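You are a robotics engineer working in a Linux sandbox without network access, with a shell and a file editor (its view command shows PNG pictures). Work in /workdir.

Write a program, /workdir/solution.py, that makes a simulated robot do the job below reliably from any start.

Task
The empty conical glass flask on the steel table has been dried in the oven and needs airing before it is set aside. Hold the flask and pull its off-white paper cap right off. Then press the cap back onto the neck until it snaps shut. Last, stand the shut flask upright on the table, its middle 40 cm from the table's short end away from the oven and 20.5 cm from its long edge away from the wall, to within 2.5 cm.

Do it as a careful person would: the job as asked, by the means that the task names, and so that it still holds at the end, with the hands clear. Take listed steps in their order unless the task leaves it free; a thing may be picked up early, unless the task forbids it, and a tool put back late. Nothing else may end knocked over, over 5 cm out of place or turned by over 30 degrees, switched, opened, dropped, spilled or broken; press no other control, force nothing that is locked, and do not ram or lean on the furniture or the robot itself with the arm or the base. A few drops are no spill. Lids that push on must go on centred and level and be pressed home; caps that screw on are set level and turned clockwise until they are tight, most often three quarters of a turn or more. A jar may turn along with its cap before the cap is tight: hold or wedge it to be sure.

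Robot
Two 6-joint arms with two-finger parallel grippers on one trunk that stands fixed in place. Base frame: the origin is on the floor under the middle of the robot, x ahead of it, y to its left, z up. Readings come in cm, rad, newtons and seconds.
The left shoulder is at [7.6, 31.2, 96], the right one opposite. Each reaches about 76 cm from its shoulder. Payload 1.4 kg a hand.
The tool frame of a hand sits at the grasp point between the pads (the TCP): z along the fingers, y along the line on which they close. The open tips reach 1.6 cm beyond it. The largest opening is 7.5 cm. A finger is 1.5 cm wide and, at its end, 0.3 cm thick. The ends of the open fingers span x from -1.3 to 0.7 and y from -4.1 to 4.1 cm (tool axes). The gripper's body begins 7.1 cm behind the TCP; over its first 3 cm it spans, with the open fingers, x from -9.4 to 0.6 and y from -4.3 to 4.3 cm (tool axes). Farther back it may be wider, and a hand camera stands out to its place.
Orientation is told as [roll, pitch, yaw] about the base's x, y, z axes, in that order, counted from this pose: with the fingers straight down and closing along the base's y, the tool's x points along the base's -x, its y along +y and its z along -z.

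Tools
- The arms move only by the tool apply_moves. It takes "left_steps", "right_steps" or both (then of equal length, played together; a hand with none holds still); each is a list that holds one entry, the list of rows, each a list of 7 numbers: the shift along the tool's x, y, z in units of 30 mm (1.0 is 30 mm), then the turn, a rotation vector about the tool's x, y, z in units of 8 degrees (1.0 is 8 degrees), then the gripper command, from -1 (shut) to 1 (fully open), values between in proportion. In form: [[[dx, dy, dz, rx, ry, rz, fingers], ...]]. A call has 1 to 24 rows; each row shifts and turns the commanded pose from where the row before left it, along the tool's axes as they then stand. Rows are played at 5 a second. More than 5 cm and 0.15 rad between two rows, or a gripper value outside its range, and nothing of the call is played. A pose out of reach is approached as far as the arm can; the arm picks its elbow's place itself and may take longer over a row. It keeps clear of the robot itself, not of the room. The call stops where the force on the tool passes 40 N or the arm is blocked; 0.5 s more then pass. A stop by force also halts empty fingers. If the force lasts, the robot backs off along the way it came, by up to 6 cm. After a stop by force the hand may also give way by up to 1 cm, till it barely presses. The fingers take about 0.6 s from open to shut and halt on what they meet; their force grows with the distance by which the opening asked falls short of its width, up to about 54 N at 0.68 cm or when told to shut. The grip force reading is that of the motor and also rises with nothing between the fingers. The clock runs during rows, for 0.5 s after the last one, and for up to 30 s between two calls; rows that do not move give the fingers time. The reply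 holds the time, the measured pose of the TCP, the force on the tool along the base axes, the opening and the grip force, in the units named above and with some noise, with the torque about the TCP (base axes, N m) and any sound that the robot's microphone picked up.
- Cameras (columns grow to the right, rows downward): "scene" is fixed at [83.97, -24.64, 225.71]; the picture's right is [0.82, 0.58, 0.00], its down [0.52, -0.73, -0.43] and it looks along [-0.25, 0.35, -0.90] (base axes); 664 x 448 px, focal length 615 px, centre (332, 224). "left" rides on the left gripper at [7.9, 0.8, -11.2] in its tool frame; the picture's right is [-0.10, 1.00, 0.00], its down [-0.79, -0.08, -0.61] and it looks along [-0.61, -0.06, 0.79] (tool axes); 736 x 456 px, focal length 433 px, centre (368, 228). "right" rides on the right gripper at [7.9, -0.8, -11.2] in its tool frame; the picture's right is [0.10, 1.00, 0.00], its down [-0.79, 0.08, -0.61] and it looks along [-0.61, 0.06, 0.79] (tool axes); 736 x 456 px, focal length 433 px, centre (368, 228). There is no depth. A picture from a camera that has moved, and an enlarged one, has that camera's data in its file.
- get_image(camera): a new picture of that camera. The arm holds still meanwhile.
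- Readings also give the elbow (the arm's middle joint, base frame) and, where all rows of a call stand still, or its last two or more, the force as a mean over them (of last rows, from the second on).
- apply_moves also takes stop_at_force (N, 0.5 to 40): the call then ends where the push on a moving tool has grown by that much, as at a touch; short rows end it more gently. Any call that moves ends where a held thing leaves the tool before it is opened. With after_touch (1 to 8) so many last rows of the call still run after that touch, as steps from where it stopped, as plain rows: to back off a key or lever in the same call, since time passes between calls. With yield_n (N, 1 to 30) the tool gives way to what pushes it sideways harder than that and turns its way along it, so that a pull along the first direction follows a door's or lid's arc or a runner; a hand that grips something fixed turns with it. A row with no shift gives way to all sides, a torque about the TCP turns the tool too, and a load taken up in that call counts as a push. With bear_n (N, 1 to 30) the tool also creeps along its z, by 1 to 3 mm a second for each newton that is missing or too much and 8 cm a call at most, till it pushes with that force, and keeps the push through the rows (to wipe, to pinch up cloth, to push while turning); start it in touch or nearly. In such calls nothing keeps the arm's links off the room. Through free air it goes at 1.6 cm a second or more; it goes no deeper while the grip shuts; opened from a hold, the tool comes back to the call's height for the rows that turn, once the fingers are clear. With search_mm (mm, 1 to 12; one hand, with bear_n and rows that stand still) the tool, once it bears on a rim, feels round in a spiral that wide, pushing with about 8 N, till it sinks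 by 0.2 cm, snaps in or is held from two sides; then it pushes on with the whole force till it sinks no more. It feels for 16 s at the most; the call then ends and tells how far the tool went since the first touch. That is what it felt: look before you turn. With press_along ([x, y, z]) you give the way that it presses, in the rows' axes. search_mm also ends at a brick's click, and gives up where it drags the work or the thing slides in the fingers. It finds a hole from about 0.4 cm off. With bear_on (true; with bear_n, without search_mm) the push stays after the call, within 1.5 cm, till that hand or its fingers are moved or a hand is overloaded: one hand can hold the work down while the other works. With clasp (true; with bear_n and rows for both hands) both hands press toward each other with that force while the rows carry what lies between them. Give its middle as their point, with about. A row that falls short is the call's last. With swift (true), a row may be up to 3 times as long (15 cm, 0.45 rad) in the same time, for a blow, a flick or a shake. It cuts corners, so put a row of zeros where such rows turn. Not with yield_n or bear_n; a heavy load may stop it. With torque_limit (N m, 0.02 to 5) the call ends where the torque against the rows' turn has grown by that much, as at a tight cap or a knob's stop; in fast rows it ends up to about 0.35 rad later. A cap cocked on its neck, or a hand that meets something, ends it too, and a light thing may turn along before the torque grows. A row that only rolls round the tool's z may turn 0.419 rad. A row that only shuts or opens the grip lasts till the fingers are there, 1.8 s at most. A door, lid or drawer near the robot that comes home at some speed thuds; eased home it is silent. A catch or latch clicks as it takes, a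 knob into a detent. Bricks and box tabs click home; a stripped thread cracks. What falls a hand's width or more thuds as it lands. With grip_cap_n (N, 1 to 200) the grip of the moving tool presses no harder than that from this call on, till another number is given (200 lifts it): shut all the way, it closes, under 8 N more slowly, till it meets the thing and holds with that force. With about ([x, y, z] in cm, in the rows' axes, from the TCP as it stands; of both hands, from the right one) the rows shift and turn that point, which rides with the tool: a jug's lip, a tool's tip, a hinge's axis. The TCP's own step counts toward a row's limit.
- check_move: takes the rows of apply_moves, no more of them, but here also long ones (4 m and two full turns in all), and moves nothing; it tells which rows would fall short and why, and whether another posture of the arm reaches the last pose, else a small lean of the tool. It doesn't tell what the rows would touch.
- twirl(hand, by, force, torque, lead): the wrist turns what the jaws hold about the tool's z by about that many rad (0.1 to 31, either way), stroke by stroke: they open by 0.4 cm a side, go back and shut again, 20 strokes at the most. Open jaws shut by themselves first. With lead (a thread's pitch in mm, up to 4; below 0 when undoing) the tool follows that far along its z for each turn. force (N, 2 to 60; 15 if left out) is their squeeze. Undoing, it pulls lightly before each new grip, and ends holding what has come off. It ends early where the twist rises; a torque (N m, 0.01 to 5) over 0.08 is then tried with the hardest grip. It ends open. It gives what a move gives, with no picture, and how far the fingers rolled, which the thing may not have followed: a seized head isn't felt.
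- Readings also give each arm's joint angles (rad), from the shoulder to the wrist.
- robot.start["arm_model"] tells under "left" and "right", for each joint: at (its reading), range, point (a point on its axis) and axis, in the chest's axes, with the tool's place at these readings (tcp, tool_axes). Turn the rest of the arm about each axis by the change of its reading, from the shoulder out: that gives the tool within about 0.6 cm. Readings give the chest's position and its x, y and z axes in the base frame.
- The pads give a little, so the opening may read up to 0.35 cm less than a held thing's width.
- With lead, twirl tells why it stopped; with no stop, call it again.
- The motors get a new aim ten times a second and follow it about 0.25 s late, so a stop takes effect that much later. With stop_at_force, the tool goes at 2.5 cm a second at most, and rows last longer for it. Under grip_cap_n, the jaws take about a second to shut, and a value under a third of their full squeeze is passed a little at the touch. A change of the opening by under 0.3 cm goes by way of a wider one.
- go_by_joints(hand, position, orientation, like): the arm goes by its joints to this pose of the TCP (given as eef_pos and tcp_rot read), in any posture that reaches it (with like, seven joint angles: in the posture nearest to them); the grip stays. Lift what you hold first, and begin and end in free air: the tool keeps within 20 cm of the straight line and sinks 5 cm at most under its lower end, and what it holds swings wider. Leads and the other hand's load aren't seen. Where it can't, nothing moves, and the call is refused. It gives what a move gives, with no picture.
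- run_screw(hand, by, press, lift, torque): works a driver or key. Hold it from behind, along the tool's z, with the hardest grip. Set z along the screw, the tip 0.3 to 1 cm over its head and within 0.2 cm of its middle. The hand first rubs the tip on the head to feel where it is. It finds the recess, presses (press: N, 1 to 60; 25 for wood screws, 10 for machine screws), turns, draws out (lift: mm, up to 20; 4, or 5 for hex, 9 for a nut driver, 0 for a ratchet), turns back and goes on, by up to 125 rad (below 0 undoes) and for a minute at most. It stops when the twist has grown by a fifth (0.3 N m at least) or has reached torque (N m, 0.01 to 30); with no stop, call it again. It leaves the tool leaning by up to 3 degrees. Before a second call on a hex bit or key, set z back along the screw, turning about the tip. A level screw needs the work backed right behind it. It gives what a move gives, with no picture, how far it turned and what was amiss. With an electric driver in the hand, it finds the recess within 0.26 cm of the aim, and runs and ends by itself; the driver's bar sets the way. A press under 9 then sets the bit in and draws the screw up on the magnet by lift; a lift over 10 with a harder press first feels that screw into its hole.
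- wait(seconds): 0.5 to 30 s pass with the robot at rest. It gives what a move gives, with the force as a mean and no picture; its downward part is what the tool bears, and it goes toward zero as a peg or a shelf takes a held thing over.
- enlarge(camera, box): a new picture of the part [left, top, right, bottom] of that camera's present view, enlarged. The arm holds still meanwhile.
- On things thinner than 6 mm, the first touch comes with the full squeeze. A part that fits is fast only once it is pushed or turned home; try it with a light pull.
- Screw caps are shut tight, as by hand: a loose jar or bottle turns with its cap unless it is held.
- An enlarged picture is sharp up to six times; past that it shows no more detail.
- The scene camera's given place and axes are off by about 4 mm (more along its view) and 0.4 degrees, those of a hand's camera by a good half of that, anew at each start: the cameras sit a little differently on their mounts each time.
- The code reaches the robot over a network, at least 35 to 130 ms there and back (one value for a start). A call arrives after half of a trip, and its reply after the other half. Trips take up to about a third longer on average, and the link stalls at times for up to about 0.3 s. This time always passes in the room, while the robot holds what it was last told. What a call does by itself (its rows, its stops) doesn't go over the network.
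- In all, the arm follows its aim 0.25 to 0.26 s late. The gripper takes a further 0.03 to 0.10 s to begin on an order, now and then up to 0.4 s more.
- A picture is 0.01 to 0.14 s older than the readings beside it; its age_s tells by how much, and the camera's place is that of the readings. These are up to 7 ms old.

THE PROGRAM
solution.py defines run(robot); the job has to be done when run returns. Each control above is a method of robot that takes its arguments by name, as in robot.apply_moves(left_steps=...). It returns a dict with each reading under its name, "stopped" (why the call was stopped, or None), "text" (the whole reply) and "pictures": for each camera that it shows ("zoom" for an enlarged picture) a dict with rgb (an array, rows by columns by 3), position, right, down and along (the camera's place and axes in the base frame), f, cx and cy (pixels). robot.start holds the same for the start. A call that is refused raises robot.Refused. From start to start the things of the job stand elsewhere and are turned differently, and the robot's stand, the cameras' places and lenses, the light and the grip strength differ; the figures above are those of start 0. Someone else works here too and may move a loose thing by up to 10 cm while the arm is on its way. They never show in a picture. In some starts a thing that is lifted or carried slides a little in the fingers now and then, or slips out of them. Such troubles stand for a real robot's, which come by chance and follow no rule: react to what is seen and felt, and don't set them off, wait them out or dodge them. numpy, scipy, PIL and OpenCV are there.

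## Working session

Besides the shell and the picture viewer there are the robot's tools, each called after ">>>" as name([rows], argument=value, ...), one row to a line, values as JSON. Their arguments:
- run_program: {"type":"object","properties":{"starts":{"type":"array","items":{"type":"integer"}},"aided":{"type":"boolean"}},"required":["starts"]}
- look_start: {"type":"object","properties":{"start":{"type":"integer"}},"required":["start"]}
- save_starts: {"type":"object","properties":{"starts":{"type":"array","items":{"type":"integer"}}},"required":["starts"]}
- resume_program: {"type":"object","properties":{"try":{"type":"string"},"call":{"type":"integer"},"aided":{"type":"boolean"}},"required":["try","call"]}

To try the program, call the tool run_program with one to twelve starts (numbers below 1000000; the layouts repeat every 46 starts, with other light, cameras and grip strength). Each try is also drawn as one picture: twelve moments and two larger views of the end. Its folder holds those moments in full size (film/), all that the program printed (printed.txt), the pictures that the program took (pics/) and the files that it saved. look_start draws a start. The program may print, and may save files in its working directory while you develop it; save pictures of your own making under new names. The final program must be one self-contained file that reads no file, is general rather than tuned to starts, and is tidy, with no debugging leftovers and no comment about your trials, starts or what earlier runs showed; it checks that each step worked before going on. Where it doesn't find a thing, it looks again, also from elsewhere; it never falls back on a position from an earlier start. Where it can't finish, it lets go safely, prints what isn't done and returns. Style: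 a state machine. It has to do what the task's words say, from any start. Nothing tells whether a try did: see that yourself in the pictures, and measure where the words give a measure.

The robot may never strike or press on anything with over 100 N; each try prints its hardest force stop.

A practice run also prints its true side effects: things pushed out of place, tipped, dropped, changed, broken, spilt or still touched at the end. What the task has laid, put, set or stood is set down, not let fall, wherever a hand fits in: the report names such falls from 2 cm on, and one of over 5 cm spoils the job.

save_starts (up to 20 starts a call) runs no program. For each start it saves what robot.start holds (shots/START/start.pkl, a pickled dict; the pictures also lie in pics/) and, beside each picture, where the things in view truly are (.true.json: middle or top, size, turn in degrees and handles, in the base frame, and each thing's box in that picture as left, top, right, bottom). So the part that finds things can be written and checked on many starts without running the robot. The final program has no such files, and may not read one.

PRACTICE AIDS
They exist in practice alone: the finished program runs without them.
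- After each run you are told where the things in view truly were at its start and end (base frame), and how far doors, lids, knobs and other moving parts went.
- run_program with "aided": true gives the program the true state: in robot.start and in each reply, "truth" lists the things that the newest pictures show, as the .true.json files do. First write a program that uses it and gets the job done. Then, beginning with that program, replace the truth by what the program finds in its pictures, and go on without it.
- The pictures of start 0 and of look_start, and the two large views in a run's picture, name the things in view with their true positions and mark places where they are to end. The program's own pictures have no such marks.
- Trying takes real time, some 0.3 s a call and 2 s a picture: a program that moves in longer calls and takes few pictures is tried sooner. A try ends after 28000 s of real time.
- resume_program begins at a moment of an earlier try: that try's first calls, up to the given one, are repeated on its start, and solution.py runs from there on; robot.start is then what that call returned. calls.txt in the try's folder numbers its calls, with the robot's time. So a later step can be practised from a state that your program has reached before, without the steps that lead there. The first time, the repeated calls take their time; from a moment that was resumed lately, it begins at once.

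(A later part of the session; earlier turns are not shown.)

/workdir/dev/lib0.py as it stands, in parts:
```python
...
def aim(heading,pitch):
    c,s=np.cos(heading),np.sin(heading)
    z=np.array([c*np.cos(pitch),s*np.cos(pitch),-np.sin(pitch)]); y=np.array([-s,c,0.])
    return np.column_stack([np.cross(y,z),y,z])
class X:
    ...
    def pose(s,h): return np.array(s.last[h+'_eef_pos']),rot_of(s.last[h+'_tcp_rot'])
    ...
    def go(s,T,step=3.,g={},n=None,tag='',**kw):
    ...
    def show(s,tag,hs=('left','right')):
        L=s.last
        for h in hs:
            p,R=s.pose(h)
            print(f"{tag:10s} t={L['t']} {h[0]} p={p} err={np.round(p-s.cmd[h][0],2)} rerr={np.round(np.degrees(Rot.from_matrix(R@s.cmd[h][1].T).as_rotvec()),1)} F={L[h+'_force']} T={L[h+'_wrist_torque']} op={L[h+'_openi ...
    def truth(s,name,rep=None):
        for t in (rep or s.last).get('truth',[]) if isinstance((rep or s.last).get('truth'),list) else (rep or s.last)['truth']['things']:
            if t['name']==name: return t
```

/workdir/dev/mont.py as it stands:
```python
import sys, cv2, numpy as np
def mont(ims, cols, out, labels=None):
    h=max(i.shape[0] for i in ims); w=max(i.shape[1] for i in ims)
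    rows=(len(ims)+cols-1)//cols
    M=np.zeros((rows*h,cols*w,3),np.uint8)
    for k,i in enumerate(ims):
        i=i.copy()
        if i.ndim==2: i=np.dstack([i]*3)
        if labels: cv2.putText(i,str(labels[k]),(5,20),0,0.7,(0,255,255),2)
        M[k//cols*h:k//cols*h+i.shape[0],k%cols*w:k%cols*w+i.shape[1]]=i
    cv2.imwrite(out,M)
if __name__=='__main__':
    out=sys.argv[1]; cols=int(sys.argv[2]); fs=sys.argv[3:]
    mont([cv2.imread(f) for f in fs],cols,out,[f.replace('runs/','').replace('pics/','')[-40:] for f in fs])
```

View /workdir/dev/m1.png

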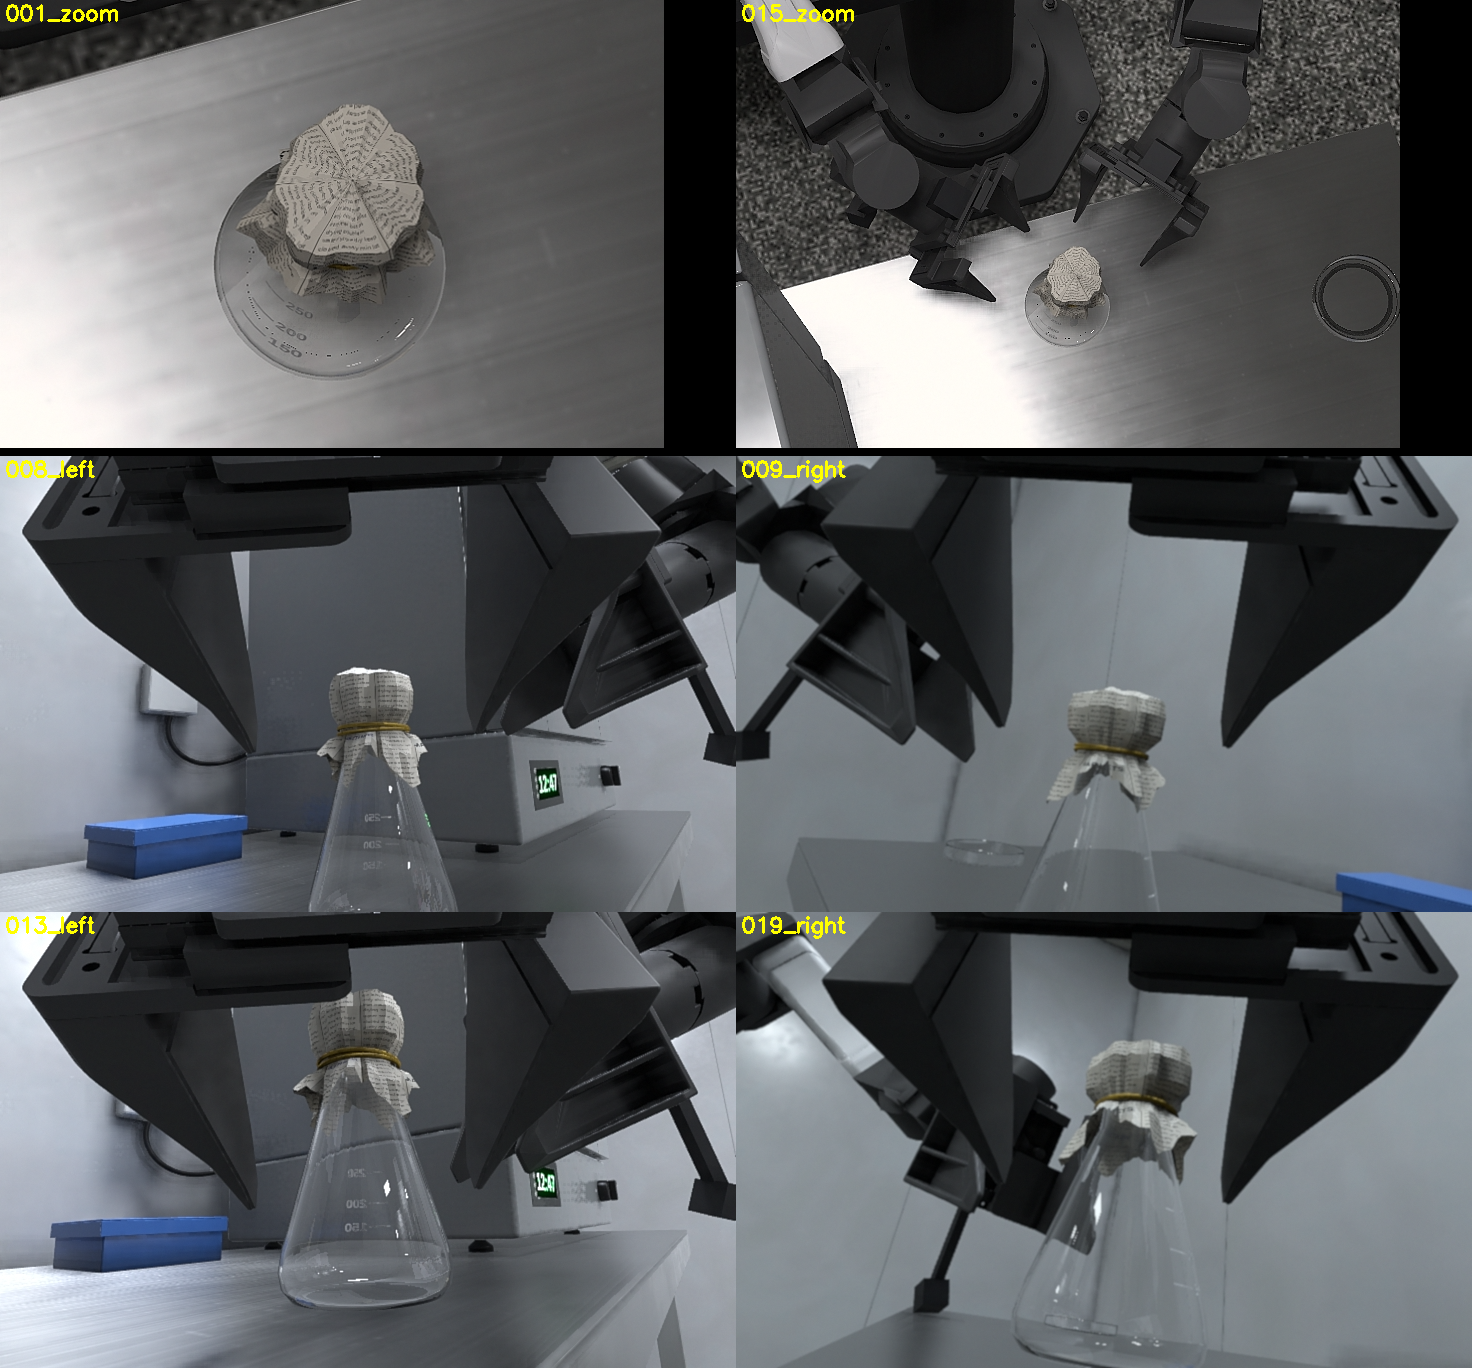

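```bash
cd /workdir; cat >> dev/lib0.py <<'E'
    def to(s,T,tol=0.1,it=3,**kw):
        tag=kw.pop('tag','')
        for k in range(it):
            for h in T: s.cmd[h]=s.pose(h)
            if k and max(np.linalg.norm(T[h][0]-s.cmd[h][0]) for h in T)<tol: break
            r=s.go(T,tag=tag+str(k),**kw)
            if r['stopped']: break
            for key in r:
                if 'reach' in key: print('   ',key,r[key])
        return r
    def by(s,h,d,**kw):
        s.cmd[h]=s.pose(h); return s.go({h:(s.cmd[h][0]+np.array(d),s.cmd[h][1])},**kw)
    def tr(s,cam='scene'):
        r=s.r.get_image(camera=cam)
        print('   TRUTH',[(t['name'][:5],t['centre'],t['tilt'],t['yaw']) for t in r['truth'] if t['name'] in('conical flask','paper cover')])
        return r
E
cat > dev/e2.py <<'E'
def run(robot):
    x=X(robot)
    f=np.array(x.truth('conical flask')['centre'])
    x.go({h:(np.array([*x.cmd[h][0][:2],100]),x.cmd[h][1]) for h in x.cmd},tag='up')
    T={}
    for h,sg,z in(('left',1,103.8),('right',-1,98)):
        R=aim(-sg*np.radians(60),np.radians(20)); T[h]=(np.array([f[0],f[1],z])-R[:,2]*9,R)
    x.to(T,tag='pre')
    x.tr('left'); robot.enlarge(camera='left',box=[230,60,506,231]); x.tr('right')
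    for i in range(6): x.by('left',[0,0,0.1],tag='small')
    for i in range(8): x.by('left',[0,0,-0.1],tag='small')
    x.to({'right':(np.array([f[0],f[1],98]),T['right'][1])},tag='in',step=1.5)
    x.tr('right');x.tr('left')
    x.by('right',[0,0,0],g={'right':-1},grip_cap_n=20,tag='grip')
    x.tr('right');x.tr('left')
    x.to({'left':(np.array([f[0],f[1],103.8]),T['left'][1])},tag='in',step=1.5)
    x.tr('right');x.tr('left')
    x.by('left',[0,0,0],g={'left':-1},grip_cap_n=20,tag='grip')
    x.tr('right');x.tr('left')
    p0=x.pose('left')
    for i in range(10):
        r=x.by('left',[0,0,0.4],n=2,tag='pull'); x.show('',['right']); print([l for l in r['text'].split('\n') if not l.startswith(('left_','right_','chest','t:','left j','right j'))]); x.tr('right')
    x.by('left',[0,0,3],n=4,tag='pull')
    x.tr('right');x.tr('left')
    x.to({'left':(p0[0]+[0,0,4.5],p0[1])},tag='back',step=0.7)
    for i in range(14):
        r=x.by('left',[0,0,-0.4],n=2,tag='push'); x.show('',['right']);print([l for l in r['text'].split('\n') if not l.startswith(('left_','right_','chest','t:','left j','right j'))]); x.tr('right')
    x.by('left',[0,0,0],g={'left':1},tag='open');x.tr('right')
    x.to({'left':T['left']},tag='out',it=1)
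    x.by('right',[0,0,2],n=4,tag='lift');x.tr('left')
    x.by('right',[8,0,0],n=8,tag='carry');x.tr('left')
    x.by('right',[0,0,-2.5],n=8,tag='down');x.tr('left')
    x.by('right',[0,0,0],g={'right':1},tag='open');x.tr('left')
    x.by('right',-T['right'][1][:,2]*8,tag='out');x.tr('left')
E
cat dev/lib0.py dev/e2.py > solution.py
```

```text
(no output)
```

>>> run_program(starts=[2], aided=true)

```text
start 2: the program ran to its end; ended at 78 s after 103 calls; force stops 0; side effects: none; picture: runs/006_start2/film.png
truly, at the start (base frame, cm): conical flask middle [57.9, -3.4, 97.1], turned -107.0 degrees; prep table top top [77.4, -25.0, 90.0], turned -90.0 degrees; petri dish middle [65.0, 25.0, 90.7], turned 90.0 degrees; paper cover middle [57.9, -3.4, 102.7], turned -107.0 degrees
truly, at the end (base frame, cm): conical flask middle [66.2, -3.0, 97.1], turned -104.0 degrees; prep table top top [77.4, -25.0, 90.0], turned -90.0 degrees; paper cover middle [66.2, -3.0, 102.7], turned -101.0 degrees; petri dish middle [65.0, 25.0, 90.7], turned 90.0 degrees; sample box lid middle [95.0, -9.7, 94.1], turned 90.0 degrees; sample box middle [95.0, -9.7, 92.3], turned 90.0 degrees
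truly, parts that move: lab oven door turns from 0 (shut) to 110 (open) degrees: 0 at the start, 0 to 0 on the way, 0 at the end
76 ff=16.6  
[]
   TRUTH [('conic', [58.2, -3.6, 97.1], 0, -107.0), ('paper', [58.2, -3.7, 102.7], 1, -104.0)]
push       t=65.8 l p=[ 57.31  -4.92 106.98] err=[0.05 0.03 0.41] rerr=[-0.4 -0.7 -0.1] F=[6.7, -2.4, 8.3] T=[0.0, 0.09, -0.04] op=0.03 ff=3.5  
           t=65.8 r p=[58.54 -3.51 98.36] err=[ 0.61 -0.16  0.35] rerr=[ 0.5 -0.6 -1.4] F=[0.3, -0.8, 1.0] T=[-0.04, 0.12, -0.03] op=4.76 ff=16.5  
[]
   TRUTH [('conic', [58.2, -3.7, 97.1], 0, -107.0), ('paper', [58.2, -3.7, 102.7], 1, -103.0)]
push       t=66.9 l p=[ 57.36  -4.98 106.92] err=[ 0.05 -0.06  0.34] rerr=[-0.3 -0.5 -0.2] F=[4.8, -0.9, 8.5] T=[-0.01, 0.08, -0.02] op=0.03 ff=3.7  
           t=66.9 r p=[58.56 -3.54 98.37] err=[ 0.63 -0.19  0.36] rerr=[ 0.5 -0.6 -1.4] F=[0.4, 0.7, 1.6] T=[-0.06, 0.16, -0.04] op=4.76 ff=16.6  
[]
   TRUTH [('conic', [58.3, -3.7, 97.1], 1, -107.0), ('paper', [58.3, -3.7, 102.7], 1, -103.0)]
open       t=68.4 l p=[ 59.17  -2.79 106.62] err=[ 1.81  2.19 -0.3 ] rerr=[ 0.5 -0.1  5.2] F=[5.8, 2.0, 6.8] T=[-0.17, 0.42, -0.25] op=7.45 ff=0.1  
   TRUTH [('conic', [57.6, -2.9, 97.1], 0, -101.0), ('paper', [57.6, -2.9, 102.7], 0, -98.0)]
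out0       t=69.8 l p=[ 53.89   2.88 105.08] err=[ 0.22 -1.04 -1.8 ] rerr=[ 2.5  2.  -1.2] F=[6.5, -2.5, 2.9] T=[0.0, -0.16, 0.11] op=7.5 ff=0.0  
lift       t=71.2 r p=[58.02 -3.23 98.69] err=[ 1.27 -1.97 -1.82] rerr=[-1.6  2.  -4.9] F=[-1.8, -1.5, -2.7] T=[0.09, -0.07, 0.06] op=4.65 ff=16.4  
   TRUTH [('conic', [57.7, -3.2, 97.2], 2, -104.0), ('paper', [57.8, -3.2, 102.8], 2, -101.0)]
carry      t=73.5 r p=[65.94 -3.36 99.46] err=[-0.08 -0.13  0.77] rerr=[-0.2 -0.1 -0.8] F=[-13.0, -1.8, -4.0] T=[0.01, -0.04, -0.08] op=4.65 ff=16.8  
   TRUTH [('conic', [65.6, -3.1, 98.0], 2, -105.0), ('paper', [65.7, -3.0, 103.6], 2, -101.0)]
down       t=75.8 r p=[66.44 -3.19 98.57] err=[0.5  0.17 1.61] rerr=[ 0.8 -2.   0.2] F=[2.4, 1.5, 1.5] T=[-0.01, 0.17, -0.06] op=4.65 ff=16.1  
   TRUTH [('conic', [66.1, -2.9, 97.1], 0, -104.0), ('paper', [66.1, -2.9, 102.7], 0, -101.0)]
open       t=76.9 r p=[66.43 -3.17 98.57] err=[-0.01  0.02  0.  ] rerr=[-0.1 -0.1  0.2] F=[-0.8, 0.2, 1.1] T=[0.02, 0.04, -0.03] op=7.49 ff=0.0  
   TRUTH [('conic', [66.2, -3.0, 97.1], 0, -104.0), ('paper', [66.2, -3.0, 102.7], 0, -101.0)]
out        t=78.2 r p=[ 62.81  -9.71 100.14] err=[ 0.14 -0.03 -1.17] rerr=[-0.5  1.4 -0.2] F=[9.4, 1.8, 1.0] T=[0.03, 0.08, -0.05] op=7.49 ff=0.1  
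   TRUTH [('conic', [66.2, -3.0, 97.1], 0, -104.0), ('paper', [66.2, -3.0, 102.7], 0, -101.0)]
```

```bash
cd /workdir; d=$(ls -d runs/* | tail -1); grep -v '^\[\]' $d/printed.txt | sed 's/ err=.*F=/ F=/; s/  */ /g' | cut -c1-220; ls $d/pics | grep png | tr '\n' ' '
```

```text
up t=1.4 l p=[39.67 29.88 99.78] F=[-4.7, 0.2, -3.1] T=[-0.03, -0.06, -0.03] op=7.52 ff=0.1 
up t=1.4 r p=[ 39.53 -30.12 99.65] F=[-2.9, 0.5, -3.2] T=[0.0, -0.07, -0.04] op=7.46 ff=0.1 
pre0 t=4.6 l p=[ 53.83 4.31 107.62] F=[-3.6, 1.2, -0.3] T=[0.05, 0.09, 0.08] op=7.52 ff=0.1 
pre0 t=4.6 r p=[ 53.78 -11.02 102.13] F=[1.0, -0.6, 1.6] T=[-0.01, 0.13, -0.09] op=7.46 ff=0.1 
pre1 t=5.6 l p=[ 53.76 3.95 107.25] F=[-0.4, 0.4, 1.5] T=[0.02, 0.11, 0.09] op=7.52 ff=0.0 
pre1 t=5.6 r p=[ 53.79 -10.59 100.99] F=[6.2, -0.4, 2.3] T=[-0.01, 0.06, 0.07] op=7.46 ff=0.0 
pre2 t=6.4 l p=[ 53.72 3.81 106.81] F=[0.2, 1.4, 1.5] T=[0.01, 0.05, 0.01] op=7.52 ff=0.1 
pre2 t=6.4 r p=[ 53.73 -10.64 100.83] F=[3.0, -0.5, 0.2] T=[0.01, 0.01, -0.02] op=7.46 ff=0.2 
 TRUTH [('conic', [57.9, -3.4, 97.1], 0, -107.0), ('paper', [57.9, -3.4, 102.7], 0, -107.0)]
 TRUTH [('conic', [57.9, -3.4, 97.1], 0, -107.0), ('paper', [57.9, -3.4, 102.7], 0, -107.0)]
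small t=7.5 l p=[ 53.67 3.82 106.71] F=[1.1, -0.3, 1.3] T=[0.03, 0.04, 0.0] op=7.52 ff=0.1 
small t=8.3 l p=[ 53.67 3.82 106.7 ] F=[0.2, 0.7, 0.3] T=[0.03, 0.03, 0.03] op=7.52 ff=0.1 
small t=9.2 l p=[ 53.66 3.78 106.69] F=[-1.9, 1.6, 0.0] T=[-0.03, 0.0, 0.02] op=7.52 ff=0.1 
small t=9.9 l p=[ 53.65 3.78 106.69] F=[-2.0, 1.3, -1.0] T=[-0.05, -0.03, 0.01] op=7.52 ff=0.1 
small t=10.8 l p=[ 53.63 3.79 106.66] F=[-3.6, 1.3, -1.6] T=[0.0, -0.01, 0.02] op=7.52 ff=0.0 
small t=11.6 l p=[ 53.57 3.79 106.64] F=[-4.2, 2.2, -2.9] T=[-0.03, -0.06, 0.01] op=7.52 ff=0.1 
small t=12.4 l p=[ 53.57 3.79 106.63] F=[-4.4, 1.3, -0.1] T=[-0.03, -0.01, 0.01] op=7.52 ff=0.0 
small t=13.2 l p=[ 53.57 3.78 106.63] F=[-2.4, 1.4, -0.8] T=[0.04, -0.01, 0.04] op=7.52 ff=0.0 
small t=14.0 l p=[ 53.57 3.78 106.63] F=[-1.1, 0.7, -0.3] T=[0.0, 0.03, 0.01] op=7.52 ff=0.1 
small t=14.8 l p=[ 53.59 3.77 106.64] F=[-1.0, 0.6, 0.7] T=[0.0, 0.01, 0.07] op=7.52 ff=0.1 
small t=15.7 l p=[ 53.61 3.81 106.63] F=[4.6, -0.8, 2.1] T=[0.05, 0.07, 0.01] op=7.52 ff=0.1 
small t=16.5 l p=[ 53.6 3.79 106.51] F=[0.6, -0.7, 1.5] T=[0.06, 0.07, 0.01] op=7.52 ff=0.0 
small t=17.3 l p=[ 53.6 3.79 106.5 ] F=[0.5, -0.1, 1.1] T=[0.03, 0.06, -0.01] op=7.52 ff=0.0 
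small t=18.1 l p=[ 53.61 3.8 106.36] F=[1.2, 0.1, 2.4] T=[0.04, 0.05, 0.04] op=7.52 ff=0.0 
in0 t=19.9 r p=[57.35 -3.41 97.88] F=[-5.5, -2.7, -0.2] T=[-0.03, 0.04, 0.06] op=7.46 ff=0.0 
in1 t=20.7 r p=[57.93 -3.35 98.01] F=[-4.6, -1.5, -0.5] T=[-0.04, 0.02, 0.06] op=7.46 ff=0.0 
 TRUTH [('conic', [57.9, -3.4, 97.1], 0, -107.0), ('paper', [57.9, -3.4, 102.7], 0, -107.0)]
 TRUTH [('conic', [57.9, -3.4, 97.1], 0, -107.0), ('paper', [57.9, -3.4, 102.7], 0, -107.0)]
grip t=23.6 r p=[58.18 -3.34 98.25] F=[-1.7, -0.8, 0.0] T=[-0.03, 0.06, 0.03] op=4.84 ff=15.9 
 TRUTH [('conic', [57.8, -3.4, 97.1], 0, -106.0), ('paper', [57.8, -3.3, 102.7], 0, -106.0)]
 TRUTH [('conic', [57.8, -3.4, 97.1], 0, -106.0), ('paper', [57.8, -3.3, 102.7], 0, -106.0)]
in0 t=25.6 l p=[ 57.28 -2.67 103.41] F=[-9.8, 8.3, -1.6] T=[-0.09, -0.09, -0.28] op=7.52 ff=0.0 
in1 t=26.4 l p=[ 57.58 -3.18 103.12] F=[-7.1, 6.6, -1.6] T=[-0.15, -0.14, -0.28] op=7.52 ff=0.0 
in2 t=27.3 l p=[ 57.59 -3.25 103.08] F=[-13.9, 11.1, -2.7] T=[-0.04, -0.02, -0.27] op=7.52 ff=0.1 
 TRUTH [('conic', [59.7, -6.2, 97.2], 1, -112.0), ('paper', [59.6, -6.1, 102.8], 1, -112.0)]
 TRUTH [('conic', [59.7, -6.2, 97.2], 1, -112.0), ('paper', [59.6, -6.1, 102.8], 1, -112.0)]
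grip t=33.1 l p=[ 56.77 -4.34 103.07] F=[-5.5, 4.2, 0.9] T=[0.0, -0.18, -0.2] op=2.76 ff=16.1 
 TRUTH [('conic', [60.4, -6.9, 97.2], 2, -114.0), ('paper', [60.2, -6.8, 102.8], 2, -114.0)]
 TRUTH [('conic', [60.4, -6.9, 97.2], 2, -114.0), ('paper', [60.2, -6.8, 102.8], 2, -114.0)]
pull t=34.4 l p=[ 56.77 -4.33 103.07] F=[-10.7, 6.8, -1.5] T=[-0.04, -0.34, -0.18] op=2.76 ff=16.6 
 t=34.4 r p=[60.54 -6.47 98.32] F=[0.6, -5.7, -0.4] T=[0.18, 0.52, 0.11] op=4.8 ff=16.2 
 TRUTH [('conic', [60.4, -6.9, 97.2], 2, -114.0), ('paper', [60.2, -6.8, 102.8], 2, -114.0)]
pull t=36.0 l p=[ 56.76 -4.32 103.11] F=[-12.5, 7.2, -4.3] T=[-0.15, -0.47, -0.16] op=2.8 ff=16.7 
 t=36.0 r p=[60.53 -6.45 98.33] F=[0.7, -5.8, 0.9] T=[0.19, 0.61, 0.16] op=4.8 ff=16.0 
 TRUTH [('conic', [60.3, -6.9, 97.2], 2, -114.0), ('paper', [60.2, -6.8, 102.8], 2, -114.0)]
pull t=37.6 l p=[ 56.61 -4.21 103.25] F=[-3.1, 2.5, 1.0] T=[0.11, 0.03, -0.04] op=2.33 ff=16.6 
 t=37.6 r p=[60.58 -6.44 98.36] F=[0.4, -4.3, 0.0] T=[0.18, 0.36, 0.03] op=4.8 ff=16.2 
 TRUTH [('conic', [60.4, -6.9, 97.3], 2, -114.0), ('paper', [60.3, -6.8, 102.9], 2, -114.0)]
pull t=38.7 l p=[ 56.59 -4.21 103.24] F=[-13.9, 7.5, -4.5] T=[0.03, -0.2, 0.01] op=2.22 ff=15.7 
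 t=38.7 r p=[60.62 -6.46 98.35] F=[1.3, -5.5, -0.2] T=[0.21, 0.43, 0.09] op=4.8 ff=16.0 
 TRUTH [('conic', [60.5, -6.9, 97.3], 2, -114.0), ('paper', [60.3, -6.8, 102.9], 2, -114.0)]
pull t=39.9 l p=[ 56.49 -3.99 103.5 ] F=[-16.1, 8.5, -4.9] T=[-0.03, -0.06, 0.0] op=1.64 ff=10.4 
 t=39.9 r p=[60.7 -6.52 98.37] F=[0.5, -5.1, 0.0] T=[0.13, 0.37, 0.0] op=4.8 ff=16.1 
 TRUTH [('conic', [60.6, -7.0, 97.3], 3, -114.0), ('paper', [60.3, -6.8, 102.9], 3, -114.0)]
pull t=41.0 l p=[ 56.39 -3.96 103.67] F=[-17.0, 9.4, -5.4] T=[-0.05, -0.02, -0.01] op=1.34 ff=11.3 
 t=41.0 r p=[60.74 -6.56 98.38] F=[1.7, -5.2, -0.1] T=[0.11, 0.38, -0.04] op=4.8 ff=16.4 
 TRUTH [('conic', [60.6, -7.0, 97.3], 3, -114.0), ('paper', [60.4, -6.8, 102.9], 3, -114.0)]
pull t=42.2 l p=[ 56.07 -4.21 103.87] F=[-5.2, 5.2, -1.8] T=[0.09, 0.14, -0.26] op=0.03 ff=3.7 
 t=42.2 r p=[60.92 -6.75 98.39] F=[0.2, -4.7, 0.7] T=[0.23, 0.39, 0.02] op=4.8 ff=15.9 
 TRUTH [('conic', [60.8, -7.2, 97.3], 3, -115.0), ('paper', [60.5, -7.0, 102.9], 3, -115.0)]
pull t=43.3 l p=[ 56.2 -4.02 103.94] F=[-8.4, 4.3, -2.9] T=[-0.01, 0.07, -0.1] op=0.03 ff=3.3 
 t=43.3 r p=[60.89 -6.7 98.42] F=[0.8, -5.4, -0.5] T=[0.15, 0.34, -0.07] op=4.8 ff=16.8 
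 TRUTH [('conic', [60.7, -7.2, 97.3], 3, -115.0), ('paper', [60.5, -7.0, 102.9], 3, -115.0)]
pull t=44.5 l p=[ 56.23 -3.81 104.12] F=[-12.0, 7.2, -5.8] T=[0.0, 0.0, -0.05] op=0.03 ff=3.9 
 t=44.5 r p=[60.84 -6.56 98.52] F=[1.0, -4.9, -1.0] T=[0.13, 0.36, -0.01] op=4.8 ff=16.5 
 TRUTH [('conic', [60.7, -7.0, 97.5], 3, -114.0), ('paper', [60.5, -6.9, 103.1], 3, -114.0)]
pull t=45.6 l p=[ 56.24 -3.71 104.36] F=[-11.1, 6.7, -4.0] T=[0.0, 0.02, -0.02] op=0.03 ff=3.5 
 t=45.6 r p=[60.85 -6.44 98.69] F=[1.5, -5.6, -0.1] T=[0.16, 0.32, 0.01] op=4.8 ff=16.4 
 TRUTH [('conic', [60.7, -6.9, 97.6], 3, -114.0), ('paper', [60.4, -6.8, 103.2], 3, -114.0)]
pull t=47.6 l p=[ 57.6 -4.1 110.14] F=[-0.8, 1.5, -1.4] T=[-0.03, 0.16, 0.02] op=0.03 ff=4.0 [('heard', 'pop')]
 TRUTH [('conic', [58.3, -3.6, 97.2], 1, -107.0), ('paper', [58.3, -3.7, 102.9], 2, -105.0)]
 TRUTH [('conic', [58.3, -3.6, 97.2], 1, -107.0), ('paper', [58.3, -3.7, 102.9], 2, -105.0)]
back0 t=49.2 l p=[ 57.16 -4.37 109.34] F=[4.2, -1.6, 2.6] T=[-0.01, 0.08, 0.02] op=0.03 ff=3.7 
back1 t=50.5 l p=[ 56.7 -4.32 107.96] F=[3.0, -2.5, 2.4] T=[0.0, 0.03, 0.01] op=0.03 ff=3.7 
back2 t=51.3 l p=[ 56.71 -4.33 107.44] F=[-3.2, 0.2, 0.5] T=[0.04, 0.05, 0.02] op=0.03 ff=4.0 
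push t=52.3 l p=[ 56.85 -4.41 107.45] F=[3.6, -0.4, 2.8] T=[0.04, 0.04, 0.02] op=0.03 ff=4.0 
 t=52.3 r p=[58.53 -3.47 98.36] F=[0.8, 0.2, 1.8] T=[-0.09, 0.05, -0.07] op=4.78 ff=16.3 
 TRUTH [('conic', [58.2, -3.6, 97.2], 1, -107.0), ('paper', [58.3, -3.7, 102.9], 2, -105.0)]
push t=53.4 l p=[ 57.1 -4.57 107.38] F=[4.9, -3.0, 3.3] T=[0.01, -0.03, 0.03] op=0.03 ff=3.6 
 t=53.4 r p=[58.52 -3.47 98.35] F=[0.1, -1.0, 1.7] T=[-0.03, 0.02, -0.05] op=4.78 ff=15.5 
 TRUTH [('conic', [58.2, -3.6, 97.1], 1, -107.0), ('paper', [58.2, -3.7, 102.8], 2, -104.0)]
push t=54.5 l p=[ 57.28 -4.69 107.3 ] F=[8.7, -3.6, 5.0] T=[0.03, 0.05, 0.02] op=0.03 ff=4.1 [('heard', 'snap')]
 t=54.5 r p=[58.52 -3.46 98.35] F=[2.5, 0.4, 1.3] T=[-0.08, 0.07, -0.02] op=4.77 ff=16.3 [('heard', 'snap')]
['heard: snap']
 TRUTH [('conic', [58.2, -3.6, 97.1], 0, -107.0), ('paper', [58.2, -3.6, 102.7], 1, -104.0)]
push t=55.7 l p=[ 57.34 -4.73 107.22] F=[7.7, -4.8, 5.1] T=[0.0, -0.02, 0.06] op=0.03 ff=3.6 
 t=55.7 r p=[58.51 -3.45 98.35] F=[2.7, 0.4, 0.9] T=[-0.04, -0.01, -0.07] op=4.77 ff=16.4 
 TRUTH [('conic', [58.2, -3.6, 97.1], 0, -107.0), ('paper', [58.2, -3.5, 102.7], 0, -104.0)]
push t=56.8 l p=[ 57.33 -4.77 107.15] F=[8.6, -4.4, 5.9] T=[0.06, 0.05, 0.05] op=0.03 ff=3.4 
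 t=56.8 r p=[58.51 -3.45 98.34] F=[-0.4, -0.2, 1.1] T=[-0.04, 0.09, -0.01] op=4.76 ff=17.1 
 TRUTH [('conic', [58.2, -3.6, 97.1], 0, -107.0), ('paper', [58.2, -3.6, 102.7], 0, -104.0)]
push t=57.9 l p=[ 57.3 -4.79 107.12] F=[5.9, -3.4, 5.7] T=[0.01, 0.08, 0.04] op=0.03 ff=4.4 
 t=57.9 r p=[58.51 -3.45 98.34] F=[0.1, -0.4, 2.2] T=[-0.09, 0.11, -0.07] op=4.76 ff=17.0 
 TRUTH [('conic', [58.2, -3.6, 97.1], 0, -107.0), ('paper', [58.2, -3.6, 102.7], 0, -104.0)]
push t=59.1 l p=[ 57.29 -4.82 107.13] F=[6.1, -2.5, 6.0] T=[0.01, 0.05, -0.01] op=0.03 ff=3.7 
 t=59.1 r p=[58.51 -3.45 98.34] F=[0.4, -0.6, 1.0] T=[-0.11, 0.02, -0.06] op=4.76 ff=16.7 
 TRUTH [('conic', [58.2, -3.6, 97.1], 0, -107.0), ('paper', [58.2, -3.6, 102.7], 0, -104.0)]
push t=60.2 l p=[ 57.3 -4.8 107.1] F=[5.2, -2.2, 6.0] T=[0.03, 0.05, 0.06] op=0.03 ff=3.6 
 t=60.2 r p=[58.51 -3.45 98.34] F=[0.1, -0.3, 1.2] T=[-0.06, 0.12, -0.02] op=4.76 ff=16.4 
 TRUTH [('conic', [58.2, -3.6, 97.1], 0, -107.0), ('paper', [58.2, -3.6, 102.7], 0, -104.0)]
push t=61.3 l p=[ 57.25 -4.83 107.03] F=[4.2, -1.6, 5.5] T=[0.03, 0.05, 0.0] op=0.03 ff=4.1 
 t=61.3 r p=[58.51 -3.46 98.34] F=[-0.9, 1.3, 0.9] T=[-0.06, 0.11, -0.03] op=4.76 ff=17.4 
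 TRUTH [('conic', [58.2, -3.6, 97.1], 0, -107.0), ('paper', [58.2, -3.6, 102.7], 0, -104.0)]
push t=62.4 l p=[ 57.23 -4.84 107.02] F=[4.1, -2.2, 6.2] T=[0.02, 0.06, 0.02] op=0.03 ff=3.0 
 t=62.4 r p=[58.51 -3.46 98.34] F=[-0.6, -0.2, 0.8] T=[-0.1, 0.07, -0.05] op=4.76 ff=16.4 
 TRUTH [('conic', [58.2, -3.6, 97.1], 0, -107.0), ('paper', [58.2, -3.6, 102.7], 0, -104.0)]
push t=63.5 l p=[ 57.24 -4.87 107.03] F=[4.9, -1.9, 7.0] T=[0.0, 0.09, -0.02] op=0.03 ff=3.9 
 t=63.5 r p=[58.52 -3.47 98.35] F=[-0.5, -0.2, 1.1] T=[-0.04, 0.11, -0.06] op=4.76 ff=16.1 
 TRUTH [('conic', [58.2, -3.6, 97.1], 0, -107.0), ('paper', [58.2, -3.6, 102.7], 1, -104.0)]
push t=64.7 l p=[ 57.26 -4.95 106.97] F=[1.6, -0.6, 6.7] T=[0.02, 0.1, 0.02] op=0.03 ff=4.3 
 t=64.7 r p=[58.53 -3.49 98.36] F=[0.2, 0.2, 1.2] T=[-0.05, 0.15, -0.02] op=4.76 ff=16.6 
 TRUTH [('conic', [58.2, -3.6, 97.1], 0, -107.0), ('paper', [58.2, -3.7, 102.7], 1, -104.0)]
push t=65.8 l p=[ 57.31 -4.92 106.98] F=[6.7, -2.4, 8.3] T=[0.0, 0.09, -0.04] op=0.03 ff=3.5 
 t=65.8 r p=[58.54 -3.51 98.36] F=[0.3, -0.8, 1.0] T=[-0.04, 0.12, -0.03] op=4.76 ff=16.5 
 TRUTH [('conic', [58.2, -3.7, 97.1], 0, -107.0), ('paper', [58.2, -3.7, 102.7], 1, -103.0)]
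push t=66.9 l p=[ 57.36 -4.98 106.92] F=[4.8, -0.9, 8.5] T=[-0.01, 0.08, -0.02] op=0.03 ff=3.7 
 t=66.9 r p=[58.56 -3.54 98.37] F=[0.4, 0.7, 1.6] T=[-0.06, 0.16, -0.04] op=4.76 ff=16.6 
 TRUTH [('conic', [58.3, -3.7, 97.1], 1, -107.0), ('paper', [58.3, -3.7, 102.7], 1, -103.0)]
open t=68.4 l p=[ 59.17 -2.79 106.62] F=[5.8, 2.0, 6.8] T=[-0.17, 0.42, -0.25] op=7.45 ff=0.1 
 TRUTH [('conic', [57.6, -2.9, 97.1], 0, -101.0), ('paper', [57.6, -2.9, 102.7], 0, -98.0)]
out0 t=69.8 l p=[ 53.89 2.88 105.08] F=[6.5, -2.5, 2.9] T=[0.0, -0.16, 0.11] op=7.5 ff=0.0 
lift t=71.2 r p=[58.02 -3.23 98.69] F=[-1.8, -1.5, -2.7] T=[0.09, -0.07, 0.06] op=4.65 ff=16.4 
 TRUTH [('conic', [57.7, -3.2, 97.2], 2, -104.0), ('paper', [57.8, -3.2, 102.8], 2, -101.0)]
carry t=73.5 r p=[65.94 -3.36 99.46] F=[-13.0, -1.8, -4.0] T=[0.01, -0.04, -0.08] op=4.65 ff=16.8 
 TRUTH [('conic', [65.6, -3.1, 98.0], 2, -105.0), ('paper', [65.7, -3.0, 103.6], 2, -101.0)]
down t=75.8 r p=[66.44 -3.19 98.57] F=[2.4, 1.5, 1.5] T=[-0.01, 0.17, -0.06] op=4.65 ff=16.1 
 TRUTH [('conic', [66.1, -2.9, 97.1], 0, -104.0), ('paper', [66.1, -2.9, 102.7], 0, -101.0)]
open t=76.9 r p=[66.43 -3.17 98.57] F=[-0.8, 0.2, 1.1] T=[0.02, 0.04, -0.03] op=7.49 ff=0.0 
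 TRUTH [('conic', [66.2, -3.0, 97.1], 0, -104.0), ('paper', [66.2, -3.0, 102.7], 0, -101.0)]
out t=78.2 r p=[ 62.81 -9.71 100.14] F=[9.4, 1.8, 1.0] T=[0.03, 0.08, -0.05] op=7.49 ff=0.1 
 TRUTH [('conic', [66.2, -3.0, 97.1], 0, -104.0), ('paper', [66.2, -3.0, 102.7], 0, -101.0)]
000_left.png 000_right.png 000_scene.png 006_left.png 007_zoom.png 008_right.png 027_right.png 028_left.png 031_right.png 032_left.png 036_right.png 037_left.png 040_right.png 041_left.png 043_right.png 045_right.png 047_right.png 050_right.png 052_right.png 054_right.png 056_right.png 058_right.png 061_right.png 063_right.png 065_right.png 066_left.png 072_right.png 074_right.png 076_right.png 079_right.png 081_right.png 083_right.png 085_right.png 087_right.png 090_right.png 092_right.png 094_right.png 096_right.png 098_right.png 101_right.png 103_right.png 106_left.png 109_left.png 111_left.png 113_left.png 115_left.png 
```

```bash
cd /workdir; cat > dev/v.py <<'E'
import cv2,sys,glob
sys.path.insert(0,'dev')
from mont import mont
P=sorted(glob.glob('runs/%s*'%sys.argv[1]))[-1]+'/pics/'
sc=float(sys.argv[2]); cols=int(sys.argv[3])
fs=[f for k in sys.argv[4:] for f in sorted(glob.glob(P+'%03d_*.png'%int(k)))]
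import json
ims=[]
for f in fs:
    i=cv2.imread(f)
    if json.load(open(f[:-3]+'json'))['position'][2]<180: i=i[::-1,::-1].copy()
    ims.append(cv2.resize(i,None,fx=sc,fy=sc,interpolation=cv2.INTER_AREA))
mont(ims,cols,'dev/m1.png',[f.split('/')[-1][:-4] for f in fs])
E
python3 dev/v.py 006 0.9 2 7 31 32 36 37 41
```

```text
(no output)
```

View /workdir/dev/m1.png

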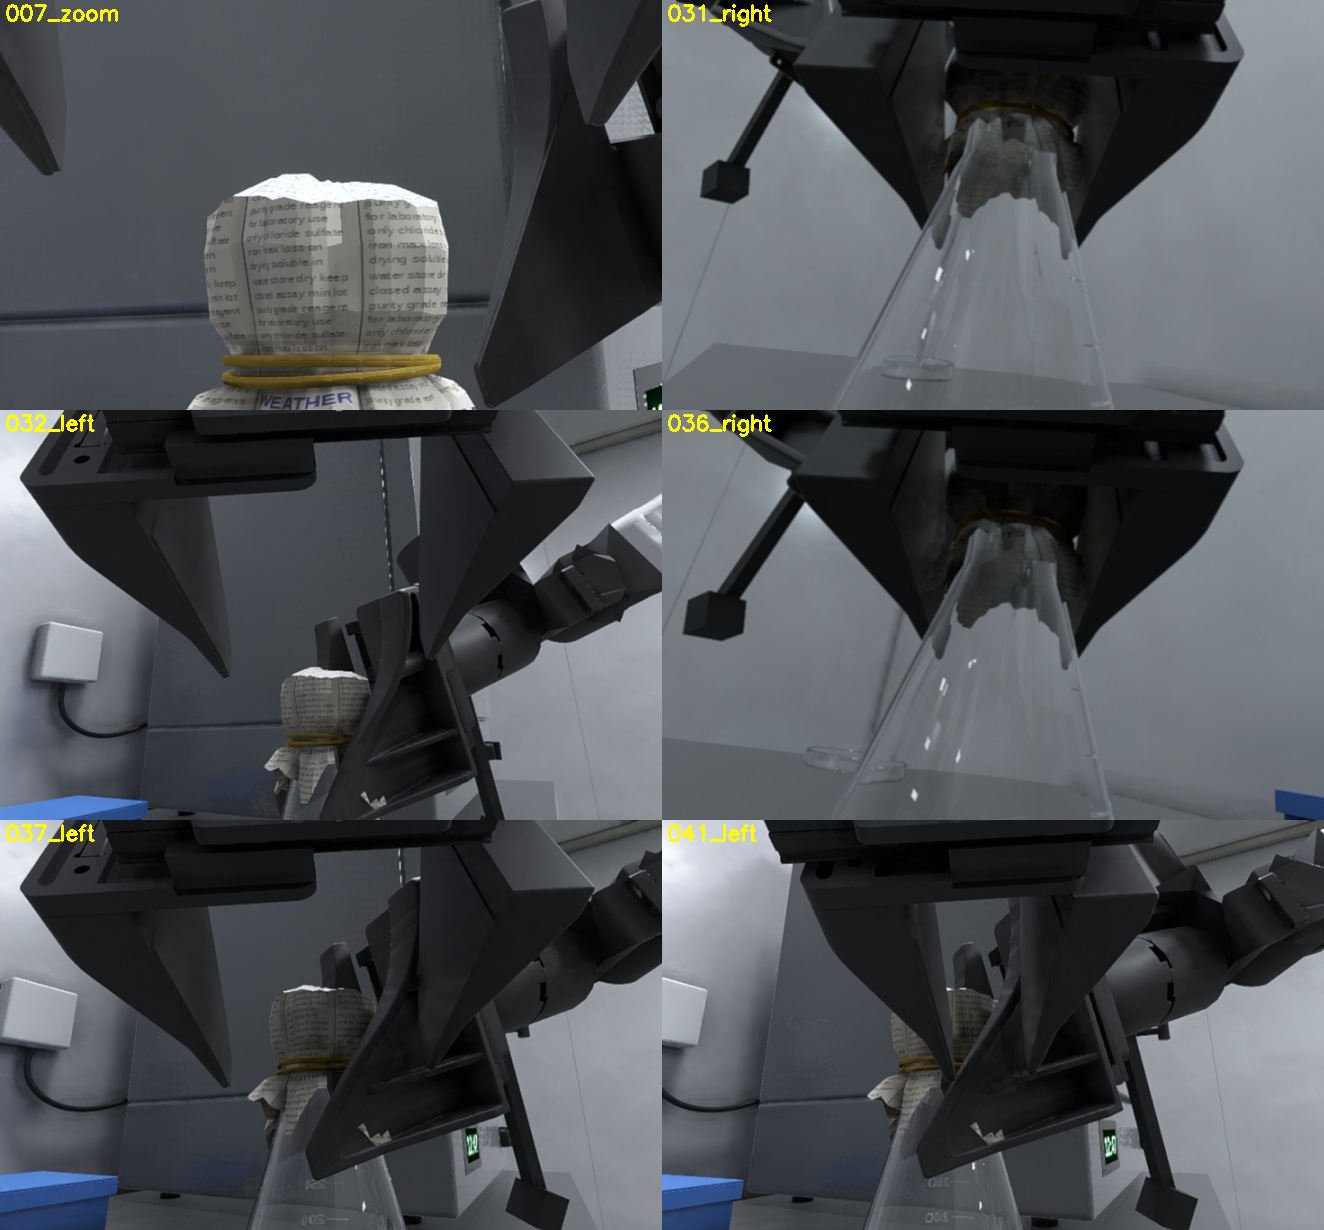

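```bash
cd /workdir; cat > dev/kin.py <<'E'
import numpy as np
from scipy.spatial.transform import Rotation as Rot
JOINTS=[0,1,3,4,5,6]
def turn(v):
    return cv2.Rodrigues(np.asarray(v,float))[0]
def rotvec(R):
    return Rot.from_matrix(R).as_rotvec()
import cv2
class Chain:
    def __init__(s,start,h):
        m=start['arm_model'][h]; o=np.array(start['chest position']); A=np.array(start['chest axes']).T
        s.at=np.array(m['at'])[JOINTS]; s.lim=np.array(m['range'])[JOINTS]
        s.pt=np.array(m['point'])[JOINTS]@A.T+o; ax=np.array(m['axis'])[JOINTS]@A.T; s.ax=ax/np.linalg.norm(ax,axis=1)[:,None]
        s.tcp=A@np.array(m['tcp'])+o; s.R=Rot.from_matrix(A@np.array(m['tool_axes']).T).as_matrix()
    def fk(s,q):
        R=np.eye(3); t=np.zeros(3); P=[];Z=[]
        for p,a,d in zip(s.pt,s.ax,q-s.at):
            P.append(R@p+t); Z.append(R@a); S=turn(a*d); t=t+R@(p-S@p); R=R@S
        p=R@s.tcp+t; P=np.array(P); Z=np.array(Z)
        s.P=P
        return p,R@s.R,np.vstack([np.cross(Z,p-P).T,Z.T])
    def ik(s,p,R,q=None):
        q=np.array([0,.6,1.5,0,1.57,0.]) if q is None else q.copy()
        for i in range(60):
            a,B,J=s.fk(q); e=np.r_[p-a,20*rotvec(R@B.T)]; J[3:]*=20
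            if e@e<1e-6: break
            d=np.linalg.solve(J.T@J+(0.05+0.02*(e@e))*np.eye(6),J.T@e)
            q=np.clip(q+d,s.lim[:,0],s.lim[:,1])
        return q,np.linalg.norm(e)
E
cat > dev/t1.py <<'E'
import pickle,sys; sys.path.insert(0,'dev')
from kin import *; from lib0 import *
np.set_printoptions(precision=2,suppress=True,linewidth=200)
c=np.array([7.9,-.8,-11.2]);r=np.array([.1,1,0]);d=np.array([-.79,.08,-.61]);a=np.array([-.61,.06,.79])
for (u,v),y in [((253,168),-3.75),((258,178),-3.75),((250,250),-3.75),((235,368),-3.75),((175,328),-3.75),((187,365),-3.75),((477,187),3.75),((466,222),3.75),((468,430),3.75),((550,352),3.75),((505,430),3.75),((568,383),3.75)]:
    w=a+r*(u-368)/433+d*(v-228)/433; print((u,v),c+w*(y-c[1])/w[1])
st=pickle.load(open('shots/2/start.pkl','rb'))
C=Chain(st,'right')
print(C.fk(np.array([0.122, 0.504,  1.733, -0.141, 0.538, -0.464]))[0])
for z,pit in((97.5,20),(97.5,15),(104,10),(112,10),(112,0)):
  print('z',z,'pitch',pit,' max inward heading')
  for y in(-20,-10,0,10,20):
    row=[]
    for x in(45,50,55,58,61,64,67,70,73,76):
        ok=[]
        for h in range(0,121,5):
            q,e=C.ik(np.array([x,y,z]),aim(np.radians(h),np.radians(pit)))
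            if e<.05 and q[2]>.55 and (q-C.lim[:,0]).min()>.1 and (C.lim[:,1]-q).min()>.1: ok.append(h)
        row.append(f'{x}:{ok[0]}-{ok[-1]}' if ok else f'{x}:--')
    print(y,*row)
E
python3 dev/t1.py
```

```text
(253, 168) [ 0.72 -3.75  0.71]
(258, 178) [ 0.   -3.75  1.29]
(250, 250) [-1.69 -3.75 -0.46]
(235, 368) [-4.05 -3.75 -3.3 ]
(175, 328) [ 1.18 -3.75 -5.99]
(187, 365) [-0.1  -3.75 -5.91]
(477, 187) [0.27 3.75 1.48]
(466, 222) [-1.3   3.75  1.54]
(468, 430) [-5.34  3.75 -4.19]
(550, 352) [ 0.72  3.75 -5.64]
(505, 430) [-2.51  3.75 -5.64]
(568, 383) [ 0.9   3.75 -6.48]
[ 55.   -10.63  96.46]
z 97.5 pitch 20  max inward heading
-20 45:0-85 50:0-85 55:0-85 58:0-80 61:0-75 64:0-70 67:0-65 70:0-55 73:0-45 76:0-30
-10 45:0-100 50:0-95 55:0-90 58:0-85 61:0-80 64:0-75 67:0-65 70:0-55 73:0-40 76:--
0 45:0-110 50:0-105 55:0-95 58:0-90 61:0-80 64:0-70 67:0-60 70:5-45 73:-- 76:--
10 45:0-110 50:0-100 55:0-90 58:0-80 61:0-70 64:15-55 67:-- 70:-- 73:-- 76:--
20 45:0-105 50:10-90 55:20-70 58:45-45 61:-- 64:-- 67:-- 70:-- 73:-- 76:--
z 97.5 pitch 15  max inward heading
-20 45:0-85 50:0-85 55:0-80 58:0-80 61:0-75 64:0-75 67:0-65 70:0-60 73:0-50 76:0-35
-10 45:0-100 50:0-95 55:0-90 58:0-90 61:0-85 64:0-80 67:0-70 70:0-60 73:0-50 76:0-30
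0 45:0-110 50:0-105 55:0-95 58:0-90 61:0-85 64:0-75 67:0-65 70:0-55 73:15-30 76:--
10 45:0-115 50:0-105 55:0-95 58:0-85 61:0-75 64:5-65 67:20-45 70:-- 73:-- 76:--
20 45:0-105 50:5-95 55:15-80 58:25-65 61:-- 64:-- 67:-- 70:-- 73:-- 76:--
z 104 pitch 10  max inward heading
-20 45:0-80 50:0-80 55:0-80 58:0-80 61:0-75 64:0-70 67:0-65 70:0-60 73:0-50 76:0-35
-10 45:0-95 50:0-95 55:0-90 58:0-85 61:0-80 64:0-75 67:0-70 70:0-60 73:0-45 76:10-25
0 45:0-105 50:0-100 55:0-95 58:0-90 61:0-85 64:0-75 67:0-65 70:0-50 73:-- 76:--
10 45:0-110 50:0-105 55:0-95 58:0-85 61:0-75 64:10-60 67:25-40 70:-- 73:-- 76:--
20 45:0-105 50:5-90 55:15-75 58:30-60 61:-- 64:-- 67:-- 70:-- 73:-- 76:--
z 112 pitch 10  max inward heading
-20 45:0-80 50:0-80 55:0-75 58:0-75 61:0-70 64:0-65 67:0-55 70:0-45 73:0-30 76:--
-10 45:0-90 50:0-90 55:0-85 58:0-80 61:0-75 64:0-65 67:0-55 70:0-45 73:-- 76:--
0 45:0-105 50:0-95 55:0-90 58:0-80 61:0-75 64:0-60 67:5-45 70:-- 73:-- 76:--
10 45:0-105 50:0-95 55:0-80 58:5-70 61:15-55 64:-- 67:-- 70:-- 73:-- 76:--
20 45:10-95 50:20-75 55:-- 58:-- 61:-- 64:-- 67:-- 70:-- 73:-- 76:--
z 112 pitch 0  max inward heading
-20 45:0-70 50:0-70 55:0-70 58:0-75 61:0-75 64:0-75 67:0-70 70:0-60 73:0-45 76:0-30
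-10 45:0-85 50:0-85 55:0-85 58:0-85 61:0-85 64:0-80 67:0-70 70:0-60 73:0-45 76:--
0 45:0-100 50:0-95 55:0-95 58:0-95 61:0-85 64:0-75 67:0-65 70:0-50 73:-- 76:--
10 45:0-110 50:0-105 55:0-95 58:0-85 61:0-75 64:10-60 67:-- 70:-- 73:-- 76:--
20 45:0-105 50:5-90 55:20-75 58:30-55 61:-- 64:-- 67:-- 70:-- 73:-- 76:--
```

```bash
cd /workdir; cat > dev/logw.py <<'E'

import pickle as _pk
class _Logged:
    def __init__(s,r): s._r=r; s.start=r.start; s.Refused=r.Refused; s.log=[('start',{},s._strip(r.start))]; s.pics=[]
    def _strip(s,rep):
        d={k:v for k,v in rep.items() if k!='pictures'}
        d['pictures']={c:{k:v for k,v in p.items() if k!='rgb'} for c,p in rep.get('pictures',{}).items()}
        return d
    def __getattr__(s,n):
        f=getattr(s._r,n)
        def g(**kw):
            rep=f(**kw); s.log.append((n,kw,s._strip(rep))); return rep
        return g
_run=run
def run(robot):
    L=_Logged(robot)
    try: _run(L)
    finally: _pk.dump(L.log,open('log.pkl','wb'))
E
cat > dev/e3.py <<'E'
def run(robot):
    x=X(robot)
    f=np.array(x.truth('conical flask')['centre'])
    x.go({h:(np.array([*x.cmd[h][0][:2],100]),x.cmd[h][1]) for h in x.cmd},tag='up')
    T={};G={}
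    for h,sg,z,pit in(('left',1,104.2,12),('right',-1,97.6,20)):
        R=aim(-sg*np.radians(86),np.radians(pit)); d=R[:,2]*[1,1,0]; d/=np.linalg.norm(d)
        G[h]=(np.array([f[0],f[1],z])-d*0.5,R); T[h]=(G[h][0]-d*8+[0,0,1],R)
    x.to({h:(T[h][0]+[-3,5*np.sign(T[h][0][1]),3],aim(-np.sign(T[h][0][1])*np.radians(60),np.radians(25))) for h in T},tag='pre',it=1)
    x.tr('left'); x.tr('right')
    x.to(T,tag='pre')
    x.tr('left'); x.tr('right')
    x.to({'right':G['right']},tag='in',step=1.5)
    x.by('right',[0,0,0],g={'right':-1},grip_cap_n=25,tag='grip')
    x.tr('right');x.tr('left')
    x.to({'left':G['left']},tag='in',step=1.5)
    x.tr('right');x.tr('left')
    x.by('left',[0,0,0],g={'left':-1},grip_cap_n=25,tag='grip')
    x.tr('right');x.tr('left')
    c=robot.start['pictures']['scene']; d=f-c['position']; u=c['cx']+c['f']*(d@c['right'])/(d@c['along']); v=c['cy']+c['f']*(d@c['down'])/(d@c['along'])
    z=robot.enlarge(camera='scene',box=[int(u-70),int(v-47),int(u+70),int(v+47)])
    p0=x.pose('left')
    for i in range(12):
        r=x.by('left',[0,0,0.8],n=2,tag='pull'); x.tr('left')
        if 'heard' in r: break
    x.to({'left':(p0[0]+[0,0,7.5],p0[1])},tag='lift',step=0.7)
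    x.tr('right');x.tr('left')
    z=robot.enlarge(camera='scene',box=[int(u-70),int(v-47),int(u+70),int(v+47)])
    x.to({'left':(p0[0]+[0,0,4.5],p0[1])},tag='back',step=0.7)
    for i in range(14):
        r=x.by('left',[0,0,-0.7],n=2,tag='push'); x.tr('left')
        if 'heard' in r: break
    x.by('left',[0,0,0],g={'left':1},tag='open');x.tr('right')
    x.to({'left':T['left']},tag='out',it=1); x.tr('left')
    print('\n'*3000)
E
cat dev/lib0.py dev/e3.py dev/logw.py > solution.py
```

```text
(no output)
```

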